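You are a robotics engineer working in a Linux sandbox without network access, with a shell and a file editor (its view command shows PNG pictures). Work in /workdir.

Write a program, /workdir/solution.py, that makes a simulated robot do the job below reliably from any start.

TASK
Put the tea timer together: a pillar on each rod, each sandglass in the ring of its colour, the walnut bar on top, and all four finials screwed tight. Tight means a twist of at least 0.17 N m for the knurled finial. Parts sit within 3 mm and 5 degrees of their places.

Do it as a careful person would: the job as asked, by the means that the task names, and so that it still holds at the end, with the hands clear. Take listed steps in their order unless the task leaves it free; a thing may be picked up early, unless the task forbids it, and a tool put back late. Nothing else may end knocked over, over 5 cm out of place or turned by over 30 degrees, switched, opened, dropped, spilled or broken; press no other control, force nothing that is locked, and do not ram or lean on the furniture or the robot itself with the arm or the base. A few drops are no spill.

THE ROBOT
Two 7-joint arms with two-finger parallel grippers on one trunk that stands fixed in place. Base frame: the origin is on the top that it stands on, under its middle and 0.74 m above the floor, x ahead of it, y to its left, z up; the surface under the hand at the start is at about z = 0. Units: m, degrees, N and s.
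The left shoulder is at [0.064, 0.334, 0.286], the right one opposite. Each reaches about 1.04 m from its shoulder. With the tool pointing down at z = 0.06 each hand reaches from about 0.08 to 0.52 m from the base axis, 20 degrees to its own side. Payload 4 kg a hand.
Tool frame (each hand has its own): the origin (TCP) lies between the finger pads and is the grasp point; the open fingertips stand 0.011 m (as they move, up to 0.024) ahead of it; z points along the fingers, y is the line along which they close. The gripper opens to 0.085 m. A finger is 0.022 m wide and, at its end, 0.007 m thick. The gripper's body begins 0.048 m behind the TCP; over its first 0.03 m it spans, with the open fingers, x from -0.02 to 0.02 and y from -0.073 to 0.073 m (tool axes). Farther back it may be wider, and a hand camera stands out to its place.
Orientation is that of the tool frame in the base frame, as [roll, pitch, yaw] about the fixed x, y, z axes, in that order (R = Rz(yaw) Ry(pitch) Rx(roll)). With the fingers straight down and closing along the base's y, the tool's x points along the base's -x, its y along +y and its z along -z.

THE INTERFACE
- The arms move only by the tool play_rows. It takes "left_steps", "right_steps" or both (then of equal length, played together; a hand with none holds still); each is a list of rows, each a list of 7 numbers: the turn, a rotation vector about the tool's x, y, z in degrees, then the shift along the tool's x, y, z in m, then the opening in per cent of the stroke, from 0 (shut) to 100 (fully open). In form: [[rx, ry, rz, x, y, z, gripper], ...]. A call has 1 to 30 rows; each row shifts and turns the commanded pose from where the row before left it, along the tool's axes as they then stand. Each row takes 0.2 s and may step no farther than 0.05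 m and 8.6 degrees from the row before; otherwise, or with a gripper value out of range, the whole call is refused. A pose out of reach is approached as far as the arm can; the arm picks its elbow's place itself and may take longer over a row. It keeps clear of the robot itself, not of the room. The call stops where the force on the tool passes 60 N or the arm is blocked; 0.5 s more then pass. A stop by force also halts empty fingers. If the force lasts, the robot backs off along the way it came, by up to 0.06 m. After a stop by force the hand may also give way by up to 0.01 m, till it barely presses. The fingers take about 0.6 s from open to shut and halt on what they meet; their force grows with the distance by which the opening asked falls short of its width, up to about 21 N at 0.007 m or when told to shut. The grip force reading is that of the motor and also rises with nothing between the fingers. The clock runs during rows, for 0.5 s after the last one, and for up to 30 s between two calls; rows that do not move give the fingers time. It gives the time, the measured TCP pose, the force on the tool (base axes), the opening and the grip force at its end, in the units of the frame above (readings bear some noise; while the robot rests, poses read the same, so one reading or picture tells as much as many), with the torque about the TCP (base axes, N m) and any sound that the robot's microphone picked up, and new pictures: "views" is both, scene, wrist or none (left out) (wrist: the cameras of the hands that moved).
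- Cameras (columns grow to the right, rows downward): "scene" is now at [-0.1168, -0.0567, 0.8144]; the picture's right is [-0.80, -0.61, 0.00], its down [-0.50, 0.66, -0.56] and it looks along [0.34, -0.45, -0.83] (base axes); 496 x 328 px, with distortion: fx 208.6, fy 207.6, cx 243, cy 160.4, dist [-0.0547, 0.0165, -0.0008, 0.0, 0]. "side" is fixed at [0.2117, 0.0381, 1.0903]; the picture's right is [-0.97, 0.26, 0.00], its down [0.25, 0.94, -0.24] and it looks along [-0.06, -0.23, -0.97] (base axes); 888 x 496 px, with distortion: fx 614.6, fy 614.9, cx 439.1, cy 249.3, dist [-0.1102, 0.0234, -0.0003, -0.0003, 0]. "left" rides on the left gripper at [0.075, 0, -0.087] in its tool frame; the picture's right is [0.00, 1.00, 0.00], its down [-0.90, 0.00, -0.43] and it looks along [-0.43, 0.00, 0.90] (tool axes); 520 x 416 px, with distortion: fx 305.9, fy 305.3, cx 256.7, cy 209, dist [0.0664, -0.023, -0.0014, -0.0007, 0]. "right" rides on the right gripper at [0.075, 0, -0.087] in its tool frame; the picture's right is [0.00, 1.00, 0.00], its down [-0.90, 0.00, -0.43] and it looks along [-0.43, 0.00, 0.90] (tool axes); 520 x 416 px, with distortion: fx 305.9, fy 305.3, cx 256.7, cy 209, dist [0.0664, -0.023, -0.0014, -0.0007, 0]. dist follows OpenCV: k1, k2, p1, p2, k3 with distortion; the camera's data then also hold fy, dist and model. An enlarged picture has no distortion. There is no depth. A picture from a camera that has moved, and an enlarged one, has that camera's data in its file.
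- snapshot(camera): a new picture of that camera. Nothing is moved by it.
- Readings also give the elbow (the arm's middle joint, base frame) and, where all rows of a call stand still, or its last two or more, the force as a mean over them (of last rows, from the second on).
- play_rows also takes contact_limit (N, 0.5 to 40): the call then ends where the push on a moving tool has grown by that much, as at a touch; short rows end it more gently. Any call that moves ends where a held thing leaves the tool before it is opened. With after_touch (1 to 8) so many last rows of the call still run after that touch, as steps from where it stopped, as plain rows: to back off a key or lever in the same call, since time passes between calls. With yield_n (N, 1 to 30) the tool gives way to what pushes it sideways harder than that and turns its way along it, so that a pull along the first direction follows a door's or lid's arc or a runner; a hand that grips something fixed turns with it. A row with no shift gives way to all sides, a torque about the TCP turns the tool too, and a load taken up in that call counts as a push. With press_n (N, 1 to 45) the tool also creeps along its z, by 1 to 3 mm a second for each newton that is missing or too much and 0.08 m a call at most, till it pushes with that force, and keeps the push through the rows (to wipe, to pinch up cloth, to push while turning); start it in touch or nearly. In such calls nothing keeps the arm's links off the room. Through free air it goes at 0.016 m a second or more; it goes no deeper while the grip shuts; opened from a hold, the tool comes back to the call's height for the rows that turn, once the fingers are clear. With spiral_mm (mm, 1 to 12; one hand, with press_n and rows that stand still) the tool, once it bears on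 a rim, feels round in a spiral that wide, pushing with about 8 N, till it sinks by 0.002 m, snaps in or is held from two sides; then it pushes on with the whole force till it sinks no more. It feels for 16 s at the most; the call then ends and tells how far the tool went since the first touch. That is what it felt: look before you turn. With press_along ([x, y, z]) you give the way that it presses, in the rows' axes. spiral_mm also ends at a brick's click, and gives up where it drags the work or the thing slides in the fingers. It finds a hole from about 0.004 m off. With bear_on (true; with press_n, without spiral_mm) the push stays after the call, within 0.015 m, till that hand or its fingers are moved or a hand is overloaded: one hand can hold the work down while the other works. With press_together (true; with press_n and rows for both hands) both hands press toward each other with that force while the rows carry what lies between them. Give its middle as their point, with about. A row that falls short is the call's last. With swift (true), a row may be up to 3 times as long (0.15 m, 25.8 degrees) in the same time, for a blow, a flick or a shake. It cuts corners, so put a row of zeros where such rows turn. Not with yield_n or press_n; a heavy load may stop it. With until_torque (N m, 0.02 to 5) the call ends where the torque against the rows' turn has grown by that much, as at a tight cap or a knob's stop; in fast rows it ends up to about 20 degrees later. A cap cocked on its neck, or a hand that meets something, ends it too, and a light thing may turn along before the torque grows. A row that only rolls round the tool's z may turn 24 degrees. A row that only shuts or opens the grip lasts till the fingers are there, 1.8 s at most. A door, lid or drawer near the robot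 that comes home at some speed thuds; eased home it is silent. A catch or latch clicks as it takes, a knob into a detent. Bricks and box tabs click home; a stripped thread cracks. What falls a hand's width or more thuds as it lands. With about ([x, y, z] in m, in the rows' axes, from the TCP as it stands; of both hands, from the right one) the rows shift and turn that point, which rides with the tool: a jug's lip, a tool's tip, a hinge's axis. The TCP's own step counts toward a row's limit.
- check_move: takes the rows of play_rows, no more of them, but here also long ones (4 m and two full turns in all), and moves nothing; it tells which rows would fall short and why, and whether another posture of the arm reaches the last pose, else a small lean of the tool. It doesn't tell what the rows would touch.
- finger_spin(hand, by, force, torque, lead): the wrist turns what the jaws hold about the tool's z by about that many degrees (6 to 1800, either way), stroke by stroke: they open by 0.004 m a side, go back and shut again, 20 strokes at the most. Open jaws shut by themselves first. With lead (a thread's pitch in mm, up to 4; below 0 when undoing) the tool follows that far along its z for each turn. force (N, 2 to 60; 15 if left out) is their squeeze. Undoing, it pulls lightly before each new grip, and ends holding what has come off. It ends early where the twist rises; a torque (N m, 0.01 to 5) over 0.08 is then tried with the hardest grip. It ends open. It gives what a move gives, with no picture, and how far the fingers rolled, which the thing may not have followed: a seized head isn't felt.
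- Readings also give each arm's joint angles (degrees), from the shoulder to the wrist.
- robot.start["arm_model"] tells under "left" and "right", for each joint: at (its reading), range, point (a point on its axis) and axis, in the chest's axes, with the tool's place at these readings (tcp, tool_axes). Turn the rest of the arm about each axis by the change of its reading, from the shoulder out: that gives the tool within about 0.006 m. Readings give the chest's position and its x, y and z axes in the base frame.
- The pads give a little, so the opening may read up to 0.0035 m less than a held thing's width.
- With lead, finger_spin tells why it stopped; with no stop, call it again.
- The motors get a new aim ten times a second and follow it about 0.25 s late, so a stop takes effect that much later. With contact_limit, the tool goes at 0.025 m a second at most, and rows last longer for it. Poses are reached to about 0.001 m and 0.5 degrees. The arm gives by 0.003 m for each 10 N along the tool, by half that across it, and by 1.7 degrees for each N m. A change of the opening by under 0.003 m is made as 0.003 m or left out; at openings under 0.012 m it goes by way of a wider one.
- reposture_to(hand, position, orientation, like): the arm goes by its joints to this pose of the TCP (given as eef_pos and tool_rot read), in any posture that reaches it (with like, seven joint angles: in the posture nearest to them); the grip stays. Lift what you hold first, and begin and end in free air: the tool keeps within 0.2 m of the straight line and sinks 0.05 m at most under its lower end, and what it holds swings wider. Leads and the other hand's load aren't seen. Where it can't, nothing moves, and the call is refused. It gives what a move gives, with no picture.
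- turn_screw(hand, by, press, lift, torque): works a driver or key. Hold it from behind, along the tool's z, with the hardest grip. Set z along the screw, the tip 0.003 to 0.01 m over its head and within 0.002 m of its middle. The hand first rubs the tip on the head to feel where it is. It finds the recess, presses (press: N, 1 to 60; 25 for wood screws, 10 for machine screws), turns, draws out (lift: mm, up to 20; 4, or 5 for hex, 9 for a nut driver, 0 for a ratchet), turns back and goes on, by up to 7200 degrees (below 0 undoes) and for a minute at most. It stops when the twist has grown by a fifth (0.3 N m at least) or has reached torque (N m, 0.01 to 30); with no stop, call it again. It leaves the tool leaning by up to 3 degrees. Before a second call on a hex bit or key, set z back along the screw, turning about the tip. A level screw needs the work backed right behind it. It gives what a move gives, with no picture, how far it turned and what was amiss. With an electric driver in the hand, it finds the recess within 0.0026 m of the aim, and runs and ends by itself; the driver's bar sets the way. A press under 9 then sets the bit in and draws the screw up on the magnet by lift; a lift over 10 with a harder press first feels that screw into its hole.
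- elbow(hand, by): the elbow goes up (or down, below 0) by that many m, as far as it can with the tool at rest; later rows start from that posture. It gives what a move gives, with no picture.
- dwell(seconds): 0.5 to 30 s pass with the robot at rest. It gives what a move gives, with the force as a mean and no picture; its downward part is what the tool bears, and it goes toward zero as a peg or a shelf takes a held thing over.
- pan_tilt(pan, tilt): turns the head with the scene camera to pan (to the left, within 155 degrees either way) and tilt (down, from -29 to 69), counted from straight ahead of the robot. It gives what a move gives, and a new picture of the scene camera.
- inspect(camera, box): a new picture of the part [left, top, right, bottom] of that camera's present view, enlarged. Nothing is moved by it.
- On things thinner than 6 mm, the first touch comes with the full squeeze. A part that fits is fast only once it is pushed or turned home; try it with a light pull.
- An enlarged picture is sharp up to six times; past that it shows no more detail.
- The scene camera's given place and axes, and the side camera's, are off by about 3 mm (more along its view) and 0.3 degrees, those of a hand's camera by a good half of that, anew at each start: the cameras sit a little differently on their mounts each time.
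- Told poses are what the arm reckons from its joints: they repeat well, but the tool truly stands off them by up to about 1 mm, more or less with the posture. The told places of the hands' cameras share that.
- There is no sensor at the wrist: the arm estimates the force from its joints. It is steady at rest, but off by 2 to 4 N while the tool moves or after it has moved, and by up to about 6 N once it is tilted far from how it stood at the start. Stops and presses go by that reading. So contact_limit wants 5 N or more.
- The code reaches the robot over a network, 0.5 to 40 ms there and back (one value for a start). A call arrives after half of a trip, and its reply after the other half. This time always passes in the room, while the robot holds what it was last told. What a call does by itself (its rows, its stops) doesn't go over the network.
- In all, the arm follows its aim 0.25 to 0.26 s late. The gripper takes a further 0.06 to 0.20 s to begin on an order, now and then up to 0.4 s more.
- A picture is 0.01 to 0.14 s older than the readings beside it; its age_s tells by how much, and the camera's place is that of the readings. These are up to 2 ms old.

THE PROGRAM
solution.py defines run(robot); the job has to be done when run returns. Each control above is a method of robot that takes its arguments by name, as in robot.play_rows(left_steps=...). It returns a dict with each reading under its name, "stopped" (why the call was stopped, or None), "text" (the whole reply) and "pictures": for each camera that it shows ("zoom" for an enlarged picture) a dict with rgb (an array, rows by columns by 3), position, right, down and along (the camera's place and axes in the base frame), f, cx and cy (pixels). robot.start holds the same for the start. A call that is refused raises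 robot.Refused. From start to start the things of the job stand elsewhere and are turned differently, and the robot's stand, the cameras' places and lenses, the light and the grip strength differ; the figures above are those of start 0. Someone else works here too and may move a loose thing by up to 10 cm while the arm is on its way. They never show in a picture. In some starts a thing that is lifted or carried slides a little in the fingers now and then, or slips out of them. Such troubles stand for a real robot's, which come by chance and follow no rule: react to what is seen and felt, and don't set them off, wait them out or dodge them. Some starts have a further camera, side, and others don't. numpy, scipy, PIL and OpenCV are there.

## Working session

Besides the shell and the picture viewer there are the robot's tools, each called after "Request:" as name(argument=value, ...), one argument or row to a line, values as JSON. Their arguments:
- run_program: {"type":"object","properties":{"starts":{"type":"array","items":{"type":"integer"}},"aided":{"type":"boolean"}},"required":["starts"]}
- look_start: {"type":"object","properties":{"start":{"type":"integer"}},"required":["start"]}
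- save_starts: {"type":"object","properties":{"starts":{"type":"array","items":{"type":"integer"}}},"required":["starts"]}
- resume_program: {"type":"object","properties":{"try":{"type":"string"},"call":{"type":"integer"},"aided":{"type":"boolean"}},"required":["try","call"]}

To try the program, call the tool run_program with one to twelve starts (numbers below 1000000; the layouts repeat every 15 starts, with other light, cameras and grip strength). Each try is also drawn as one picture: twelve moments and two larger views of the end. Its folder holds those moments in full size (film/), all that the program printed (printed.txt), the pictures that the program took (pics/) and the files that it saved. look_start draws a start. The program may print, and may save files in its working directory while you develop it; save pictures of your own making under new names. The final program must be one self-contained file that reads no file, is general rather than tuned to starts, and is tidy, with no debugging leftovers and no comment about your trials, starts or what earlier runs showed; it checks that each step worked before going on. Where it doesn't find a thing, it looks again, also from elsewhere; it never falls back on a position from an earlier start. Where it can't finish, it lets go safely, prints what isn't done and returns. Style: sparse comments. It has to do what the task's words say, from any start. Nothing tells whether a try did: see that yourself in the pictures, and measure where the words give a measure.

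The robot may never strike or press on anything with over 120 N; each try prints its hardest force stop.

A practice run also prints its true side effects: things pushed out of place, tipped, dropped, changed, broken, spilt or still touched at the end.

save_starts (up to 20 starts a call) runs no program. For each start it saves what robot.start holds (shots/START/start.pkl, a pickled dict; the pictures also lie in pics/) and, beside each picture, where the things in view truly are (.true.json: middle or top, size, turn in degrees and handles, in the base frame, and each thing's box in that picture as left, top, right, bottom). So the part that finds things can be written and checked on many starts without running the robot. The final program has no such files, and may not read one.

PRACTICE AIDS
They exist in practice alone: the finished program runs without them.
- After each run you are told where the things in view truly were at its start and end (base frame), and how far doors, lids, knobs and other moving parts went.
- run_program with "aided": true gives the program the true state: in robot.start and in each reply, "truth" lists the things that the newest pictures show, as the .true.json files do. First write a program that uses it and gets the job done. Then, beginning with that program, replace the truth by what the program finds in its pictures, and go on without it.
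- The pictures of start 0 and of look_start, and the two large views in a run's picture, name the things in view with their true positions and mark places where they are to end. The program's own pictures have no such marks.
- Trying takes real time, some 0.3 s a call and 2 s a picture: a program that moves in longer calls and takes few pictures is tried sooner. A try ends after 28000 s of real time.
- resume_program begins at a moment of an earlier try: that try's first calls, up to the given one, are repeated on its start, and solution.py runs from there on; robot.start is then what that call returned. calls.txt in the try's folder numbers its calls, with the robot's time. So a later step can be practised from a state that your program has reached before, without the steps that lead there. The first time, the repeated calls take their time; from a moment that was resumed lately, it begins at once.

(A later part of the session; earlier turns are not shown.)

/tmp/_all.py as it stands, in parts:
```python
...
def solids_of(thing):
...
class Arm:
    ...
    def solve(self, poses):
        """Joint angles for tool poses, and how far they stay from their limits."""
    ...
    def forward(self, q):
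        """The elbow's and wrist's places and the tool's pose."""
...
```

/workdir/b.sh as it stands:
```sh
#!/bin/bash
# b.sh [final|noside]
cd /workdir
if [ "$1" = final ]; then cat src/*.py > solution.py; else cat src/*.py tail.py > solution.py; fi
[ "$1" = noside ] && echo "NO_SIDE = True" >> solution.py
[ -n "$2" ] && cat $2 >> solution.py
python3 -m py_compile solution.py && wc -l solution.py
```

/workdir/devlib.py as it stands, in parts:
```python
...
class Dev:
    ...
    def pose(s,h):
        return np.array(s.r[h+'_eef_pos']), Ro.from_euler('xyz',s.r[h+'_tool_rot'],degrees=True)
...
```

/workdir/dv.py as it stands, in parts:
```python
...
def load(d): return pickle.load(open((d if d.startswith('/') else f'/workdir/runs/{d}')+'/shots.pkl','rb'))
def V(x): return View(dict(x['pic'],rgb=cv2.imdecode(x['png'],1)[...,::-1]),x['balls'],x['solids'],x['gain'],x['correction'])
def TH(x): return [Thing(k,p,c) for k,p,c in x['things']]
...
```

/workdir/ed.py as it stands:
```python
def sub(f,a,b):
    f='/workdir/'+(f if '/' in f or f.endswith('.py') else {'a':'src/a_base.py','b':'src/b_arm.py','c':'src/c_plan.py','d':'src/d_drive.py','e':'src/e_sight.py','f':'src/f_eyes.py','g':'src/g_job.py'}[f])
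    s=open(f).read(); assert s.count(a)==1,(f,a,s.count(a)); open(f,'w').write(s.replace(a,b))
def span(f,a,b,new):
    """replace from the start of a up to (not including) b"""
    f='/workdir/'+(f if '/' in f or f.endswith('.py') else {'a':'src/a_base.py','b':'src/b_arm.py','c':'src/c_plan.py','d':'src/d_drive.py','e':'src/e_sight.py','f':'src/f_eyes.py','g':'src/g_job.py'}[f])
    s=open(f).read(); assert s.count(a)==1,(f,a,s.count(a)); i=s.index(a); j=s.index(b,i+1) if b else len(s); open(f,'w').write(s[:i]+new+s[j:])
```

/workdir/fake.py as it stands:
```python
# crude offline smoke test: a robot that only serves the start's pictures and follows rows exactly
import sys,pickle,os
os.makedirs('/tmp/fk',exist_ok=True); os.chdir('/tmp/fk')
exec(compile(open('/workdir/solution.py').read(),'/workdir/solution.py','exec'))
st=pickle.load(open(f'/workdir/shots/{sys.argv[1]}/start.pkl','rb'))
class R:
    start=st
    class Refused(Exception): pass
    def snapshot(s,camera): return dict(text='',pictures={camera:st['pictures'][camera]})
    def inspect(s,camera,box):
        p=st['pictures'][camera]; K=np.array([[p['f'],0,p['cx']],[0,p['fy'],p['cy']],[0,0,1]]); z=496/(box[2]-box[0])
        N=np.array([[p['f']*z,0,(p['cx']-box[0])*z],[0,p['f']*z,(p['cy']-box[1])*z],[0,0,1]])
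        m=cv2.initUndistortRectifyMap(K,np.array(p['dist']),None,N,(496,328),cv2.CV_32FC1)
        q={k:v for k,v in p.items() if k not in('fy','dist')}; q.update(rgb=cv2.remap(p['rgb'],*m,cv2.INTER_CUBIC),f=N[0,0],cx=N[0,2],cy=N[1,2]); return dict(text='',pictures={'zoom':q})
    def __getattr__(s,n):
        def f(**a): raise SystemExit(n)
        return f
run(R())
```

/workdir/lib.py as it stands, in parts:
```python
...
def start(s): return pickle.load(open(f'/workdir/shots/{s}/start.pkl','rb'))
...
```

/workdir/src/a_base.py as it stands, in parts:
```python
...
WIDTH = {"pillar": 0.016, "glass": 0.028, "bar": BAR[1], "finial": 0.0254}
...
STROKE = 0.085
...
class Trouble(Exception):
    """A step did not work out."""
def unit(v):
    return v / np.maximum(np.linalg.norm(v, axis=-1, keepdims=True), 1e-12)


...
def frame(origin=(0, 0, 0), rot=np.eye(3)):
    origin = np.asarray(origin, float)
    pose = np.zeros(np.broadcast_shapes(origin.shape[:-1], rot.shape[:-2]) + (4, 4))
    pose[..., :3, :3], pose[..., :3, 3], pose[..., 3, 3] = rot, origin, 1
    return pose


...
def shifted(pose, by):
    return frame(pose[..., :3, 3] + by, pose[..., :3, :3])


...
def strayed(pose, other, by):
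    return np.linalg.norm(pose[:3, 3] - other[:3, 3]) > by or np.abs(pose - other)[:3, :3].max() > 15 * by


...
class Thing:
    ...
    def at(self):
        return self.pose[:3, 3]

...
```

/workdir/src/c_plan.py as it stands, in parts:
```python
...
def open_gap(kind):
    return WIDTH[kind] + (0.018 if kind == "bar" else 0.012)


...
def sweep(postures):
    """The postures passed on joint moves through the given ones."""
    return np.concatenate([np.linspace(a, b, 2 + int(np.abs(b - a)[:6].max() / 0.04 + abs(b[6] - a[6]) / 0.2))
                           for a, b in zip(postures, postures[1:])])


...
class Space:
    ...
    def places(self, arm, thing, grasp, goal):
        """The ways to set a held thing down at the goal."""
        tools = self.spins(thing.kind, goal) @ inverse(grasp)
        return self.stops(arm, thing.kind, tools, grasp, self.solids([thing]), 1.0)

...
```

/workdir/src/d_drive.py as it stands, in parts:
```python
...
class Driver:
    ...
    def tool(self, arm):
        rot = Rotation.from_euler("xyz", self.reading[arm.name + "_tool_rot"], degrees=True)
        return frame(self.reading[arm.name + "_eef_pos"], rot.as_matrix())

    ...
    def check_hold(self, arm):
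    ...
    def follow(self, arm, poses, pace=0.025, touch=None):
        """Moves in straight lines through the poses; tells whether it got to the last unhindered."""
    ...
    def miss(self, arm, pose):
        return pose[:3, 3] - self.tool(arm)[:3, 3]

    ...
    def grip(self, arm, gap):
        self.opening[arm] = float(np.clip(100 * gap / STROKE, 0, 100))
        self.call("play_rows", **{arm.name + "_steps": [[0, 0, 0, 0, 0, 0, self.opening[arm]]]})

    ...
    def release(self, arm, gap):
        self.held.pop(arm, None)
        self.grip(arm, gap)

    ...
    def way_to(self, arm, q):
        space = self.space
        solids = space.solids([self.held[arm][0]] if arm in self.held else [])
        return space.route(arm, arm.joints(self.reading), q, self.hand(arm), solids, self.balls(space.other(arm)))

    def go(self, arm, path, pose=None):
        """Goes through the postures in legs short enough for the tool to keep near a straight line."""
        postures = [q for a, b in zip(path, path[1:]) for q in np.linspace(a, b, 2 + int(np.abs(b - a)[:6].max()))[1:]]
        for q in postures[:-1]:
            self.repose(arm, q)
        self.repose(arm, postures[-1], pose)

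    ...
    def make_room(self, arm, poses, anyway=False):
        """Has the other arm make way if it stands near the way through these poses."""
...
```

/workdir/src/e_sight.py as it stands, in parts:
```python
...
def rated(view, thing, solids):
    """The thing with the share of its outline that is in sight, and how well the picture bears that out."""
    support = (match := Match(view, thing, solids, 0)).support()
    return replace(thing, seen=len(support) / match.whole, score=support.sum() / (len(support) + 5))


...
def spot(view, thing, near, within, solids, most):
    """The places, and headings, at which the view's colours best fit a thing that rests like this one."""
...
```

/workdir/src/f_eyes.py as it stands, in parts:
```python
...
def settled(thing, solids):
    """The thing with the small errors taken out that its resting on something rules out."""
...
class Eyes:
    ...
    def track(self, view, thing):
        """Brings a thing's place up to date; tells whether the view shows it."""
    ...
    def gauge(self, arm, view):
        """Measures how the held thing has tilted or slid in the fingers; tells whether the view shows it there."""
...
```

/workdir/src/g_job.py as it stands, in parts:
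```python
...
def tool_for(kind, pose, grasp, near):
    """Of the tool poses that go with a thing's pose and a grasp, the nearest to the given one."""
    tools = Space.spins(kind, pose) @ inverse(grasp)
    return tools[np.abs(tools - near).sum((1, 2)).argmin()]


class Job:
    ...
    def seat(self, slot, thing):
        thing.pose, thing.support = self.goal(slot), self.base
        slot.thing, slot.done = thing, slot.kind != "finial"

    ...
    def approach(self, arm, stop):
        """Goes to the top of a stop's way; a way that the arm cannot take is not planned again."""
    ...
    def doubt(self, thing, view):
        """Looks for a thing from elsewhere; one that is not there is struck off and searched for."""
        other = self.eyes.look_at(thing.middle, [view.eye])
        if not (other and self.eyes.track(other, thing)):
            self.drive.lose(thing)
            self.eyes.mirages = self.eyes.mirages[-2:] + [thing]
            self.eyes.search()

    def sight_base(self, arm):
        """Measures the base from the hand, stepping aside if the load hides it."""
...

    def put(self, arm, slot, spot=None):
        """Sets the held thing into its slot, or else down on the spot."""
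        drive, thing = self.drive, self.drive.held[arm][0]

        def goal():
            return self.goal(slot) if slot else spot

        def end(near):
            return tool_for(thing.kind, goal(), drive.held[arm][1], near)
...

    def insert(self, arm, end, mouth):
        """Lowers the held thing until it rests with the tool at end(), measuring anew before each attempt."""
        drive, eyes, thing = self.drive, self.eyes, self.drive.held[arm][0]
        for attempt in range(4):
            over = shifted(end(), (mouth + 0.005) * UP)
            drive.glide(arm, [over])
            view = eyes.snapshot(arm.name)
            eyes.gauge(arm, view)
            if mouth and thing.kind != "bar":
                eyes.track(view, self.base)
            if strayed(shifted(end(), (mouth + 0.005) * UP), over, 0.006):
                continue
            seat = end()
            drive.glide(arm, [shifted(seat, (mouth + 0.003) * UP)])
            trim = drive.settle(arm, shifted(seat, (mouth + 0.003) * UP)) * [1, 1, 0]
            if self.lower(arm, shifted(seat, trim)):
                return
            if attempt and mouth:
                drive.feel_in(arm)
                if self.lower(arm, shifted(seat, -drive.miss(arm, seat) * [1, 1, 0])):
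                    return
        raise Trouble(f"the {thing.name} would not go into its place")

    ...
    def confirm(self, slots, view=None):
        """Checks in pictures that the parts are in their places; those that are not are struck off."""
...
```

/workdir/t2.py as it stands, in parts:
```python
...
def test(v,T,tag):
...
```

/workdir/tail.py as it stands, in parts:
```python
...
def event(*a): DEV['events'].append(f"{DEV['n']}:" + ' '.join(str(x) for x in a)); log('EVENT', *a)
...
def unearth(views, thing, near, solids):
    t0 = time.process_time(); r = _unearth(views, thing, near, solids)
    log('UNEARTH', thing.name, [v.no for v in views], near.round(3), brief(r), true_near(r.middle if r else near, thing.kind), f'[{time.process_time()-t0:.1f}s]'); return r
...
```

```bash
cd /workdir && python3 - <<'E'
from ed import *
span('g','    def put(self','    def insert','''    def bring(self, arm, slot, spot):
        """Carries the held thing over its slot or spot; returns the way down and a function for the tool's last pose."""
        drive, thing = self.drive, self.drive.held[arm][0]

        def goal():
            return self.goal(slot) if slot else spot

        def end():
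            return tool_for(thing.kind, goal(), drive.held[arm][1], stop.poses[-1])

        for _ in range(4):
            for stop in self.space.places(arm, thing, drive.held[arm][1], goal())[:1]:
                with suppress(Blocked):
                    self.approach(arm, stop)
                    if slot:
                        self.sight_base(arm)
                    self.eyes.gauge(arm, self.eyes.snapshot(arm.name))
                    if not strayed(end(), stop.poses[-1], 0.006):
                        return stop.poses, end
        raise Trouble(f"the {thing.name} could not be brought over its place")

    def put(self, arm, slot, spot=None):
        """Sets the held thing into its slot, or else down on the spot."""
        drive, thing = self.drive, self.drive.held[arm][0]
        poses, end = self.bring(arm, slot, spot)
        self.insert(arm, end, slot.mouth if slot else 0.0)
        drive.release(arm, open_gap(thing.kind))
        if slot:
            self.seat(slot, thing)
        else:
            thing.pose = spot
        drive.follow(arm, shifted(poses[-2::-1], -drive.miss(arm, poses[-1]) * [1, 1, 0]))
        view = self.eyes.snapshot(arm.name)
        if slot:
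            self.confirm([slot], view)
        elif not self.eyes.track(view, thing):
            self.doubt(thing, view)

''')
E
cat > x3.py <<'E'

# ---- DEV: deliberate drops, to practise finding and picking up fallen parts
DROP_KINDS, STOP_AFTER, MAX_REC = dict(pillar=1, glass=1, finial=1, bar=0), 9, 9
_bring, _advance = Job.bring, Job.advance
def bring(s, arm, slot, spot):
    d, t = s.drive, s.drive.held[arm][0]
    if 'rng' not in DEV:
        rng = DEV['rng'] = np.random.default_rng(int(d.robot.start['pictures']['scene']['rgb'].sum()))
        DEV['due'] = {k: [int(x) for x in rng.permutation(dict(pillar=4, glass=3, bar=1, finial=max(STOP_AFTER - 8, 1))[k])[:n]] for k, n in DROP_KINDS.items()}
    rng, nth = DEV['rng'], sum(x.done for x in s.slots if x.kind == t.kind)
    if slot and nth in DEV['due'][t.kind]:
        DEV['due'][t.kind].remove(nth); u = np.clip(rng.uniform(-0.15, 1.1), 0, 1)
        stop = s.space.places(arm, t, d.held[arm][1], s.goal(slot))[0]; d.make_room(arm, stop.poses)
        path = d.way_to(arm, arm.solve(stop.poses[0])[0]); Q = sweep(path); k = int(u * (len(Q) - 1))
        if k: d.go(arm, [Q[0]] + [q for q in path[1:-1] if np.abs(Q[:k] - q).sum(1).min() < 1e-9] + [Q[k]])
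        way = (arm.forward(Q[min(k + 6, len(Q) - 1)])[2] - arm.forward(Q[k])[2])[:3, 3] * [1, 1, 0] * (k > 0); way = unit(way) * min(np.linalg.norm(way), .06)
        d.opening[arm] = 100 * (WIDTH[t.kind] + 0.008) / STROKE; g = d.held.pop(arm)
        d.follow(arm, [shifted(d.aim[arm], way)]); d.held[arm] = g; d.grip(arm, 0); event('INJECT', t.name, round(u, 2), d.tool(arm)[:3, 3].round(2)); d.check_hold(arm)
    return _bring(s, arm, slot, spot)
def advance(s):
    return sum(x.done for x in s.slots) < STOP_AFTER and _advance(s)
Job.bring, Job.advance = bring, advance
E
./b.sh dev x3.py; timeout 200 python3 fake.py 1; tail -5 /tmp/fk/log.txt | cut -c1-200
cat > t16.py <<'E'
from dv import *
S=load('018_start1'); I=[i for i,x in enumerate(S) if x['tag']=='calibrate']; print(I)
for I in (I[:3],I[3:]):
  views=[V(S[i]) for i in I]; T=TH(S[I[-1]+1])
  for t in T:
    if t.kind in WIDTH and sum(rated(v,t,[s for o in T if o is not t for s in solids_of(o)]).seen>.4 for v in views)>1:
        sol=[s for o in T if o is not t for s in solids_of(o)]; t0=time.time(); r=unearth(views,Thing(t.kind,frame(),t.colour),t.at,sol)
        print(t.name,t.at.round(3),r and (round(r.score,2),round(r.seen,2),((r.middle-t.middle)*1e3).round(1),r.pose[:3,2].round(2),((settled(r,sol).middle-t.middle)*1e3).round(1)),round(time.time()-t0,1))
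E
python3 t16.py
```

```text
2113 solution.py
calls 13 cpu 24 

  missing [('glass', 'green')] clutter 2303 [1.6s]
  > rummage([-0.07 -0.02 -0.  ], 1)
    > look_at([-0.07 -0.02 -0.  ], ())
      > park(right, [..], [..])
        > let_go()
[7, 8, 9, 10, 11, 12]
yellow sandglass [ 0.009  0.194 -0.   ] (np.float64(0.52), np.float64(0.39), array([-3.6,  9.8, -1.5]), array([-0.15,  0.16,  0.97]), array([-3.6,  9.8, -0.9])) 1.1
pillar [0.204 0.189 0.012] (np.float64(0.79), np.float64(0.73), array([-0.9, -1.3,  0.6]), array([0.  , 0.01, 1.  ]), array([-0.9, -1.3,  0.6])) 1.4
finial [-0.024 -0.103  0.   ] (np.float64(0.6), np.float64(0.87), array([4. , 0.7, 1.8]), array([0.32, 0.02, 0.95]), array([ 4. ,  0.7, -0. ])) 1.0
finial [ 0.17  -0.198  0.   ] (np.float64(0.73), np.float64(1.0), array([-0.2,  0.3,  1. ]), array([ 0.  , -0.01,  1.  ]), array([-0.2,  0.3, -0. ])) 1.0
finial [ 0.248 -0.142  0.   ] (np.float64(0.71), np.float64(1.0), array([-0.5,  0.2,  1.4]), array([-0.  , -0.02,  1.  ]), array([-0.5,  0.2, -0. ])) 1.0
finial [ 0.169 -0.196  0.   ] (np.float64(0.44), np.float64(1.0), array([-1.2, -2.2,  1.2]), array([0.06, 0.19, 0.98]), array([-1.2, -2.2, -0. ])) 1.0
finial [ 0.248 -0.142  0.   ] (np.float64(0.37), np.float64(1.0), array([-79.4, -44.9,  11.5]), array([0.16, 0.27, 0.95]), array([-79.4, -44.9,  12. ])) 1.0reposture_to
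```

Request:
run_program(
  starts=[20,21,22,24,25,26,27,29],
  aided=true,
)

```text
start 20: the program ran to its end; ended at 1163 s after 777 calls; force stops 0; side effects: none; picture: runs/019_start20/film.png
truly, at the start (base frame, m): brass pillar middle [0.136, -0.147, 0.055], turned -48.0 degrees; brass pillar middle [0.179, -0.108, 0.055], turned -48.0 degrees; brass pillar middle [0.222, -0.069, 0.055], turned -48.0 degrees; brass pillar middle [0.265, -0.03, 0.055], turned -48.0 degrees; green sandglass middle [0.043, -0.142, 0.048], turned -55.0 degrees; yellow sandglass middle [0.084, -0.219, 0.048], turned -61.0 degrees; red sandglass middle [0.093, -0.071, 0.048], turned -17.0 degrees; walnut top bar middle [0.524, -0.337, 0.021], turned -62.0 degrees; knurled finial middle [0.325, -0.543, 0.013], turned -53.0 degrees; knurled finial middle [0.396, -0.578, 0.013], turned -16.0 degrees; knurled finial middle [0.347, -0.468, 0.013], turned -9.0 degrees; knurled finial middle [0.441, -0.456, 0.013], turned -29.0 degrees; pillar holder middle [0.2, -0.088, 0.016], turned -48.0 degrees; marble timer base middle [0.251, -0.308, 0.067], turned -45.0 degrees; bar rest middle [0.524, -0.337, 0.007], turned -62.0 degrees
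truly, at the end (base frame, m): brass pillar middle [0.315, -0.371, 0.067], turned -116.0 degrees; green sandglass middle [0.209, -0.266, 0.065], turned 145.0 degrees; yellow sandglass middle [0.25, -0.308, 0.065], turned -1.0 degrees; red sandglass middle [0.293, -0.35, 0.065], turned -143.0 degrees; walnut top bar middle [0.25, -0.308, 0.116], turned -45.0 degrees; knurled finial middle [0.325, -0.543, 0.013], turned -53.0 degrees; knurled finial middle [0.398, -0.49, 0.011], turned -1.0 degrees; knurled finial middle [0.347, -0.468, 0.013], turned -9.0 degrees; knurled finial middle [0.441, -0.456, 0.013], turned -29.0 degrees; bar rest middle [0.524, -0.337, 0.007], turned -62.0 degrees; marble timer base middle [0.251, -0.308, 0.067], turned -45.0 degrees; copper pipe middle [-0.153, 0.018, 0.108], turned -48.0 degrees; pillar holder middle [0.2, -0.088, 0.016], turned -48.0 degrees; pipe holder middle [-0.152, 0.025, 0.023], turned -45.0 degrees; blue filter middle [-0.219, 0.078, 0.017], turned -45.0 degrees; dark drilled slat middle [-0.191, 0.17, 0.021], turned -45.0 degrees
Stopped: DEV GUARD DEV GUARD DEV GUARD DEV GUARD DEV GUARD too many choices
Not done: finial, finial, finial, finial
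calls 777 cpu 245 
122:INJECT pillar 0.53 [ 0.27 -0.27  0.24]; 122:Trouble the pillar slipped out of the fingers; 447:INJECT green sandglass 0.69 [ 0.19 -0.23  0.26]; 447:Trouble the green sandglass slipped out of the fingers; 504:gauge red sandglass True [-2.9  0.4  7.8] [-0. -3.  0.]; 550:Blocked the right arm has no clear way; 647:INJECT finial 0.24 [ 0.37 -0.48  0.19]; 647:Trouble the finial slipped out of the fingers; 669:Trouble the fingers did not close on the finial; 692:Trouble the fingers did not close on the finial; 715:Trouble the fingers did not close on the finial; 739:Trouble the fingers did not close on the finial; 762:Trouble the fingers did not close on the finial

start 21: the program ran to its end; ended at 842 s after 642 calls; force stops 0; side effects: none; picture: runs/019_start21/film.png
truly, at the start (base frame, m): brass pillar middle [0.083, -0.186, 0.055], turned -41.0 degrees; brass pillar middle [0.121, -0.143, 0.055], turned -41.0 degrees; brass pillar middle [0.16, -0.099, 0.055], turned -41.0 degrees; brass pillar middle [0.198, -0.056, 0.055], turned -41.0 degrees; green sandglass middle [0.101, -0.027, 0.048], turned -38.0 degrees; yellow sandglass middle [-0.094, -0.178, 0.048], turned -79.0 degrees; red sandglass middle [0.033, -0.084, 0.048], turned -18.0 degrees; walnut top bar middle [0.525, -0.371, 0.021], turned -55.0 degrees; knurled finial middle [0.281, -0.563, 0.013], turned -80.0 degrees; knurled finial middle [0.245, -0.524, 0.013], turned -54.0 degrees; knurled finial middle [0.275, -0.467, 0.013], turned -76.0 degrees; knurled finial middle [0.406, -0.435, 0.013], turned -77.0 degrees; pillar holder middle [0.141, -0.121, 0.016], turned -41.0 degrees; marble timer base middle [0.251, -0.308, 0.067], turned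 -45.0 degrees; bar rest middle [0.525, -0.371, 0.007], turned -55.0 degrees
truly, at the end (base frame, m): brass pillar middle [0.187, -0.243, 0.067], turned -94.0 degrees; brass pillar middle [0.314, -0.372, 0.067], turned -116.0 degrees; red sandglass middle [0.293, -0.35, 0.065], turned 3.0 degrees; walnut top bar middle [0.251, -0.308, 0.116], turned -45.0 degrees; knurled finial middle [0.281, -0.563, 0.013], turned -80.0 degrees; knurled finial middle [0.245, -0.524, 0.013], turned -54.0 degrees; knurled finial middle [0.275, -0.467, 0.013], turned -76.0 degrees; knurled finial middle [0.386, -0.424, 0.011], turned -170.0 degrees; bar rest middle [0.525, -0.371, 0.007], turned -55.0 degrees; marble timer base middle [0.251, -0.308, 0.067], turned -45.0 degrees; pillar holder middle [0.14, -0.121, 0.016], turned -42.0 degrees
Stopped: DEV GUARD DEV GUARD DEV GUARD DEV GUARD DEV GUARD the finial does not sit in the fingers as it should
Not done: finial, finial, finial, finial
calls 642 cpu 151 
51:INJECT pillar 0.65 [ 0.32 -0.37  0.26]; 51:Trouble the pillar slipped out of the fingers; 287:gauge yellow sandglass False [0. 0. 0.] [0. 0. 0.]; 307:INJECT red sandglass 0.97 [ 0.29 -0.35  0.25]; 307:Trouble the red sandglass slipped out of the fingers; 391:INJECT finial 0.31 [ 0.34 -0.38  0.18]; 391:Trouble the finial slipped out of the fingers; 420:gauge finial False [0. 0. 0.] [0. 0. 0.]; 420:Trouble the finial does not sit in the fingers as it should; 423:gauge finial False [0. 0. 0.] [0. 0. 0.]; 425:gauge finial False [0. 0. 0.] [0. 0. 0.]; 455:gauge finial False [0. 0. 0.] [0. 0. 0.]; 455:Trouble the finial does not sit in the fingers as it should; 458:gauge finial False [0. 0. 0.]

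start 22: the program ran to its end; ended at 367 s after 255 calls; force stops 0; side effects: none; picture: runs/019_start22/film.png
truly, at the start (base frame, m): brass pillar middle [0.12, -0.192, 0.055], turned -27.0 degrees; brass pillar middle [0.146, -0.14, 0.055], turned -27.0 degrees; brass pillar middle [0.173, -0.089, 0.055], turned -27.0 degrees; brass pillar middle [0.199, -0.037, 0.055], turned -27.0 degrees; green sandglass middle [0.086, 0.021, 0.048], turned -12.0 degrees; yellow sandglass middle [-0.02, -0.21, 0.048], turned -17.0 degrees; red sandglass middle [0.029, -0.091, 0.048], turned -73.0 degrees; walnut top bar middle [0.502, -0.33, 0.021], turned -8.0 degrees; knurled finial middle [0.194, -0.483, 0.013], turned -62.0 degrees; knurled finial middle [0.303, -0.598, 0.013], turned -60.0 degrees; knurled finial middle [0.365, -0.45, 0.013], turned -19.0 degrees; knurled finial middle [0.252, -0.545, 0.013], turned -50.0 degrees; bar rest middle [0.502, -0.33, 0.007], turned -8.0 degrees; pillar holder middle [0.16, -0.115, 0.016], turned -27.0 degrees; marble timer base middle [0.251, -0.308, 0.067], turned -45.0 degrees
truly, at the end (base frame, m): brass pillar middle [0.23, -0.287, 0.067], turned -140.0 degrees; brass pillar middle [0.272, -0.329, 0.067], turned -99.0 degrees; brass pillar middle [0.336, -0.245, 0.008], turned -137.0 degrees; brass pillar middle [0.315, -0.372, 0.067], turned -109.0 degrees; green sandglass middle [0.086, 0.021, 0.048], turned -12.0 degrees; yellow sandglass middle [-0.02, -0.21, 0.048], turned -17.0 degrees; red sandglass middle [0.029, -0.091, 0.048], turned -73.0 degrees; walnut top bar middle [0.502, -0.33, 0.021], turned -8.0 degrees; knurled finial middle [0.194, -0.483, 0.013], turned -62.0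 degrees; knurled finial middle [0.303, -0.598, 0.013], turned -60.0 degrees; knurled finial middle [0.365, -0.45, 0.013], turned -19.0 degrees; knurled finial middle [0.252, -0.545, 0.013], turned -50.0 degrees; copper pipe middle [-0.152, 0.025, 0.108], turned -45.0 degrees; dark drilled slat middle [-0.191, 0.17, 0.021], turned -45.0 degrees; pipe holder middle [-0.152, 0.025, 0.023], turned -45.0 degrees; blue filter middle [-0.219, 0.078, 0.017], turned -45.0 degrees
Stopped: DEV GUARD DEV GUARD DEV GUARD DEV GUARD DEV GUARD the left arm has no clear way
Not done: pillar, green sandglass, yellow sandglass, red sandglass, walnut bar, finial, finial, finial, finial
calls 255 cpu 84 
43:Trouble the pillar slipped out of the fingers; 130:Trouble the pillar slipped out of the fingers; 149:moved pillar [ 0.201 -0.044  0.012] [-0.055 -0.097  0.   ]; 241:Blocked the left arm has no clear way; 243:Blocked the left arm has no clear way; 245:Blocked the left arm has no clear way; 247:Blocked the left arm has no clear way; 249:Blocked the left arm has no clear way; 251:Blocked the left arm has no clear way; 253:Blocked the left arm has no clear way; 255:Blocked the left arm has no clear way

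start 24: the program ran to its end; ended at 1648 s after 940 calls; force stops 0; side effects: timer finial on the floor; picture: runs/019_start24/film.png
truly, at the start (base frame, m): brass pillar middle [0.06, 0.16, 0.055], turned -94.0 degrees; brass pillar middle [0.118, 0.155, 0.055], turned -94.0 degrees; brass pillar middle [0.176, 0.151, 0.055], turned -94.0 degrees; brass pillar middle [0.234, 0.146, 0.055], turned -94.0 degrees; green sandglass middle [0.308, 0.173, 0.048], turned -63.0 degrees; yellow sandglass middle [0.035, 0.248, 0.048], turned -118.0 degrees; red sandglass middle [0.194, 0.269, 0.048], turned -64.0 degrees; walnut top bar middle [0.292, -0.303, 0.021], turned -88.0 degrees; knurled finial middle [0.065, -0.189, 0.013], turned -88.0 degrees; knurled finial middle [0.02, -0.259, 0.013], turned -101.0 degrees; knurled finial middle [0.124, -0.265, 0.013], turned -54.0 degrees; knurled finial middle [0.068, -0.254, 0.013], turned -76.0 degrees; bar rest middle [0.292, -0.303, 0.007], turned -88.0 degrees; teak slat middle [0.335, 0.555, 0.021], turned -90.0 degrees; teak slat middle [0.26, 0.555, 0.021], turned -90.0 degrees; slat rest middle [0.26, 0.555, 0.007], turned -90.0 degrees
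truly, at the end (base frame, m): brass pillar middle [0.161, -0.065, 0.067], turned -57.0 degrees; brass pillar middle [0.16, -0.004, 0.067], turned -80.0 degrees; brass pillar middle [0.159, -0.124, 0.067], turned -109.0 degrees; brass pillar middle [0.16, -0.185, 0.067], turned -124.0 degrees; green sandglass middle [0.16, -0.035, 0.065], turned -116.0 degrees; yellow sandglass middle [0.16, -0.095, 0.065], turned -89.0 degrees; red sandglass middle [0.16, -0.155, 0.065], turned -23.0 degrees; walnut top bar middle [0.16, -0.096, 0.116], turned -90.0 degrees; knurled finial middle [-1.308, -0.564, -0.727], turned -76.0 degrees; knurled finial middle [0.16, -0.065, 0.135], turned 35.0 degrees; knurled finial middle [0.124, -0.265, 0.013], turned -54.0 degrees; knurled finial middle [0.068, -0.254, 0.013], turned -76.0 degrees; marble timer base middle [0.16, -0.095, 0.067], turned -90.0 degrees; copper pipe middle [0.11, 0.425, 0.108], turned -90.0 degrees; pillar holder middle [0.147, 0.153, 0.016], turned -94.0 degrees; bar rest middle [0.293, -0.303, 0.007], turned -88.0 degrees
Not done: finial, finial, finial
calls 940 cpu 357 0.22 
72:INJECT pillar 0.01 [0.06 0.16 0.24]; 72:Trouble the pillar slipped out of the fingers; 203:INJECT red sandglass 0.38 [0.2  0.08 0.29]; 203:Trouble the red sandglass slipped out of the fingers; 288:gauge red sandglass False [0. 0. 0.] [0. 0. 0.]; 288:Trouble the red sandglass does not sit in the fingers as it should; 288:Trouble the red sandglass could not be brought over its place; 293:gauge red sandglass False [0. 0. 0.] [0. 0. 0.]; 329:gauge red sandglass False [0. 0. 0.] [0. 0. 0.]; 329:Trouble the red sandglass does not sit in the fingers as it should; 329:Trouble the red sandglass could not be brought over its place; 332:gauge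 red sandglass False [0. 0. 0.] [0. 0. 0.]; 340:moved red

start 25: the program ran to its end; ended at 790 s after 536 calls; force stops 0; side effects: none; picture: runs/019_start25/film.png
truly, at the start (base frame, m): brass pillar middle [0.107, -0.181, 0.055], turned -42.0 degrees; brass pillar middle [0.146, -0.138, 0.055], turned -42.0 degrees; brass pillar middle [0.186, -0.095, 0.055], turned -42.0 degrees; brass pillar middle [0.225, -0.052, 0.055], turned -42.0 degrees; green sandglass middle [0.114, -0.019, 0.048], turned -38.0 degrees; yellow sandglass middle [-0.084, -0.209, 0.048], turned -23.0 degrees; red sandglass middle [0.079, -0.077, 0.048], turned -33.0 degrees; walnut top bar middle [0.543, -0.436, 0.021], turned -37.0 degrees; knurled finial middle [0.26, -0.529, 0.013], turned -40.0 degrees; knurled finial middle [0.315, -0.459, 0.013], turned -59.0 degrees; knurled finial middle [0.401, -0.483, 0.013], turned -59.0 degrees; knurled finial middle [0.372, -0.445, 0.013], turned -18.0 degrees; bar rest middle [0.543, -0.436, 0.007], turned -37.0 degrees; pillar holder middle [0.166, -0.116, 0.016], turned -42.0 degrees; marble timer base middle [0.251, -0.308, 0.067], turned -45.0 degrees
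truly, at the end (base frame, m): brass pillar middle [0.231, -0.287, 0.067], turned -147.0 degrees; brass pillar middle [0.273, -0.329, 0.067], turned -110.0 degrees; brass pillar middle [0.315, -0.371, 0.067], turned -110.0 degrees; brass pillar middle [0.187, -0.244, 0.067], turned 82.0 degrees; green sandglass middle [0.209, -0.266, 0.065], turned -74.0 degrees; yellow sandglass middle [0.252, -0.308, 0.065], turned 97.0 degrees; red sandglass middle [0.295, -0.35, 0.065], turned -161.0 degrees; walnut top bar middle [0.251, -0.307, 0.116], turned -45.0 degrees; knurled finial middle [0.26, -0.529, 0.013], turned -40.0 degrees; knurled finial middle [0.315, -0.459, 0.013], turned -59.0 degrees; knurled finial middle [0.341, -0.422, 0.013], turned -13.0 degrees; knurled finial middle [0.315, -0.371, 0.135], turned -22.0 degrees; marble timer base middle [0.252, -0.308, 0.067], turned -45.0 degrees; copper pipe middle [-0.152, 0.025, 0.108], turned -45.0 degrees; bar rest middle [0.544, -0.436, 0.007], turned -37.0 degrees; pillar holder middle [0.166, -0.116, 0.016], turned -42.0 degrees
Not done: finial, finial, finial
calls 536 cpu 107 0.22 
74:Trouble the pillar slipped out of the fingers; 106:INJECT pillar 0.7 [ 0.2  -0.23  0.24]; 106:Trouble the pillar slipped out of the fingers; 196:gauge pillar False [0. 0. 0.] [0. 0. 0.]; 244:INJECT green sandglass 0.0 [ 0.11 -0.02  0.25]; 244:Trouble the green sandglass slipped out of the fingers; 348:Trouble the walnut bar slipped out of the fingers; 383:gauge walnut bar True [1.4 0.1 8.7] [-0. -1. -0.]; 412:INJECT finial 0.51 [ 0.33 -0.38  0.19]; 412:Trouble the finial slipped out of the fingers; 445:jam finial 3.4; 450:jam finial 2.9; 451:spiral

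start 26: the program ran to its end; ended at 816 s after 528 calls; force stops 0; side effects: none; picture: runs/019_start26/film.png
truly, at the start (base frame, m): brass pillar middle [0.079, 0.191, 0.055], turned -89.0 degrees; brass pillar middle [0.137, 0.192, 0.055], turned -89.0 degrees; brass pillar middle [0.195, 0.193, 0.055], turned -89.0 degrees; brass pillar middle [0.253, 0.194, 0.055], turned -89.0 degrees; green sandglass middle [0.314, 0.26, 0.048], turned -91.0 degrees; yellow sandglass middle [0.187, 0.328, 0.048], turned -73.0 degrees; red sandglass middle [0.242, 0.283, 0.048], turned -91.0 degrees; walnut top bar middle [0.276, -0.225, 0.021], turned -104.0 degrees; knurled finial middle [0.02, -0.116, 0.013], turned -61.0 degrees; knurled finial middle [0.048, -0.186, 0.013], turned -63.0 degrees; knurled finial middle [0.152, -0.165, 0.013], turned -114.0 degrees; knurled finial middle [0.17, -0.313, 0.013], turned -76.0 degrees; teak slat middle [0.335, 0.655, 0.021], turned -90.0 degrees; teak slat middle [0.26, 0.655, 0.021], turned -90.0 degrees; slat rest middle [0.26, 0.655, 0.007], turned -90.0 degrees; marble timer base middle [0.16, 0.005, 0.067], turned -90.0 degrees
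truly, at the end (base frame, m): brass pillar middle [0.16, -0.085, 0.067], turned 159.0 degrees; brass pillar middle [0.16, 0.035, 0.067], turned 1.0 degrees; brass pillar middle [0.16, -0.025, 0.067], turned -74.0 degrees; brass pillar middle [0.16, 0.095, 0.067], turned -82.0 degrees; green sandglass middle [0.16, 0.066, 0.065], turned -159.0 degrees; yellow sandglass middle [0.16, 0.005, 0.065], turned 39.0 degrees; red sandglass middle [0.264, -0.112, 0.014], turned 127.0 degrees; walnut top bar middle [0.276, -0.226, 0.021], turned -104.0 degrees; knurled finial middle [0.02, -0.116, 0.013], turned -61.0 degrees; knurled finial middle [0.048, -0.186, 0.013], turned -63.0 degrees; knurled finial middle [0.152, -0.165, 0.013], turned -114.0 degrees; knurled finial middle [0.17, -0.313, 0.013], turned -76.0 degrees; marble timer base middle [0.16, 0.005, 0.067], turned -90.0 degrees; copper pipe middle [0.11, 0.525, 0.108], turned -90.0 degrees; pillar holder middle [0.166, 0.193, 0.016], turned -89.0 degrees; pipe holder middle [0.11, 0.525, 0.023], turned -90.0 degrees
Stopped: DEV GUARD DEV GUARD DEV GUARD DEV GUARD DEV GUARD no way was found to bring a red sandglass to its place
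Not done: red sandglass, walnut bar, finial, finial, finial, finial
calls 528 cpu 179 
121:INJECT pillar 0.14 [0.12 0.1  0.24]; 121:Trouble the pillar slipped out of the fingers; 367:INJECT red sandglass 0.91 [ 0.16 -0.06  0.26]; 367:Trouble the red sandglass slipped out of the fingers; 421:Trouble no way was found to bring a red sandglass to its place; 436:Trouble no way was found to bring a red sandglass to its place; 451:Trouble no way was found to bring a red sandglass to its place; 466:Trouble no way was found to bring a red sandglass to its place; 481:Trouble no way was found to bring a red sandglass to its place; 498:Trouble no way was found to bring a red sandglass to its place; 513:Trouble no way was found to bring a red sandglass to its place; 528:Trouble no way was

start 27: the program ran to its end; ended at 918 s after 576 calls; force stops 0; side effects: none; picture: runs/019_start27/film.png
truly, at the start (base frame, m): brass pillar middle [0.109, -0.194, 0.055], turned -49.0 degrees; brass pillar middle [0.153, -0.156, 0.055], turned -49.0 degrees; brass pillar middle [0.197, -0.118, 0.055], turned -49.0 degrees; brass pillar middle [0.24, -0.08, 0.055], turned -49.0 degrees; green sandglass middle [0.126, 0.041, 0.048], turned -60.0 degrees; yellow sandglass middle [-0.036, -0.193, 0.048], turned -42.0 degrees; red sandglass middle [0.075, -0.103, 0.048], turned -74.0 degrees; walnut top bar middle [0.512, -0.474, 0.021], turned -27.0 degrees; knurled finial middle [0.306, -0.524, 0.013], turned -7.0 degrees; knurled finial middle [0.362, -0.54, 0.013], turned -57.0 degrees; knurled finial middle [0.33, -0.454, 0.013], turned -11.0 degrees; knurled finial middle [0.246, -0.533, 0.013], turned -33.0 degrees; bar rest middle [0.512, -0.474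, 0.007], turned -27.0 degrees; pillar holder middle [0.175, -0.137, 0.016], turned -49.0 degrees; marble timer base middle [0.251, -0.308, 0.067], turned -45.0 degrees
truly, at the end (base frame, m): brass pillar middle [0.187, -0.244, 0.067], turned -94.0 degrees; brass pillar middle [0.23, -0.287, 0.067], turned -42.0 degrees; brass pillar middle [0.315, -0.372, 0.067], turned -116.0 degrees; brass pillar middle [0.387, -0.396, 0.008], turned 12.0 degrees; green sandglass middle [0.126, 0.041, 0.048], turned -60.0 degrees; yellow sandglass middle [-0.036, -0.193, 0.048], turned -42.0 degrees; red sandglass middle [0.075, -0.103, 0.048], turned -74.0 degrees; walnut top bar middle [0.512, -0.474, 0.021], turned -27.0 degrees; knurled finial middle [0.306, -0.524, 0.013], turned -7.0 degrees; knurled finial middle [0.362, -0.54, 0.013], turned -57.0 degrees; knurled finial middle [0.33, -0.454, 0.013], turned -11.0 degrees; knurled finial middle [0.246, -0.533, 0.013], turned -33.0 degrees; marble timer base middle [0.251, -0.308, 0.067], turned -45.0 degrees; pillar holder middle [0.175, -0.137, 0.016], turned -49.0 degrees; bar rest middle [0.512, -0.474, 0.007], turned -27.0 degrees
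Stopped: DEV GUARD DEV GUARD DEV GUARD DEV GUARD DEV GUARD no way was found to bring a pillar to its place
Not done: pillar, green sandglass, yellow sandglass, red sandglass, walnut bar, finial, finial, finial, finial
calls 541 cpu 209 
48:INJECT pillar 0.86 [ 0.31 -0.37  0.24]; 48:Trouble the pillar slipped out of the fingers; 189:Blocked reposture_to was refused: it found no way there; nothing moved; 189:Blocked reposture_to was refused: it found no way there; nothing moved; 189:Blocked reposture_to was refused: it found no way there; nothing moved; 190:Blocked reposture_to was refused: it found no way there; nothing moved; 190:Trouble the pillar could not be brought over its place; 190:Blocked reposture_to was refused: it found no way there; nothing moved; 190:Blocked reposture_to was refused: it found no way there; nothing moved; 190:Blocked reposture_to was refused: it found no way there; nothing moved; 190:Blocked rep

start 29: the program ran to its end; ended at 261 s after 159 calls; force stops 0; side effects: none; picture: runs/019_start29/film.png
truly, at the start (base frame, m): brass pillar middle [0.126, -0.175, 0.055], turned -44.0 degrees; brass pillar middle [0.166, -0.134, 0.055], turned -44.0 degrees; brass pillar middle [0.207, -0.092, 0.055], turned -44.0 degrees; brass pillar middle [0.247, -0.05, 0.055], turned -44.0 degrees; green sandglass middle [0.111, 0.031, 0.048], turned -67.0 degrees; yellow sandglass middle [0.022, -0.197, 0.048], turned -39.0 degrees; red sandglass middle [0.128, -0.035, 0.048], turned -79.0 degrees; walnut top bar middle [0.491, -0.453, 0.021], turned -17.0 degrees; knurled finial middle [0.261, -0.516, 0.013], turned -72.0 degrees; knurled finial middle [0.313, -0.614, 0.013], turned -50.0 degrees; knurled finial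 middle [0.332, -0.499, 0.013], turned -67.0 degrees; knurled finial middle [0.4, -0.579, 0.013], turned -65.0 degrees; pillar holder middle [0.186, -0.113, 0.016], turned -44.0 degrees; bar rest middle [0.491, -0.453, 0.007], turned -17.0 degrees; marble timer base middle [0.251, -0.308, 0.067], turned -45.0 degrees
truly, at the end (base frame, m): brass pillar middle [0.125, -0.176, 0.055], turned -45.0 degrees; brass pillar middle [0.23, -0.286, 0.067], turned -44.0 degrees; brass pillar middle [0.315, -0.372, 0.067], turned -112.0 degrees; brass pillar middle [0.188, -0.245, 0.067], turned 16.0 degrees; green sandglass middle [0.111, 0.031, 0.048], turned -67.0 degrees; yellow sandglass middle [0.022, -0.197, 0.048], turned -39.0 degrees; red sandglass middle [0.128, -0.035, 0.048], turned -79.0 degrees; walnut top bar middle [0.491, -0.453, 0.021], turned -17.0 degrees; knurled finial middle [0.261, -0.516, 0.013], turned -72.0 degrees; knurled finial middle [0.313, -0.614, 0.013], turned -50.0 degrees; knurled finial middle [0.332, -0.499, 0.013], turned -67.0 degrees; knurled finial middle [0.4, -0.579, 0.013], turned -65.0 degrees; pillar holder middle [0.186, -0.113, 0.016], turned -44.0 degrees; marble timer base middle [0.251, -0.308, 0.067], turned -45.0 degrees
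Stopped: DEV GUARD DEV GUARD DEV GUARD DEV GUARD DEV GUARD the left arm has no clear way
Not done: pillar, green sandglass, yellow sandglass, red sandglass, walnut bar, finial, finial, finial, finial
calls 159 cpu 63 
91:Trouble the pillar slipped out of the fingers; 135:Blocked the left arm has no clear way; 138:Blocked the left arm has no clear way; 141:Blocked the left arm has no clear way; 144:Blocked the left arm has no clear way; 147:Blocked the left arm has no clear way; 150:Blocked the left arm has no clear way; 154:Blocked the right arm has no clear way; 157:Blocked the right arm has no clear way; 159:Blocked the left arm has no clear way
```

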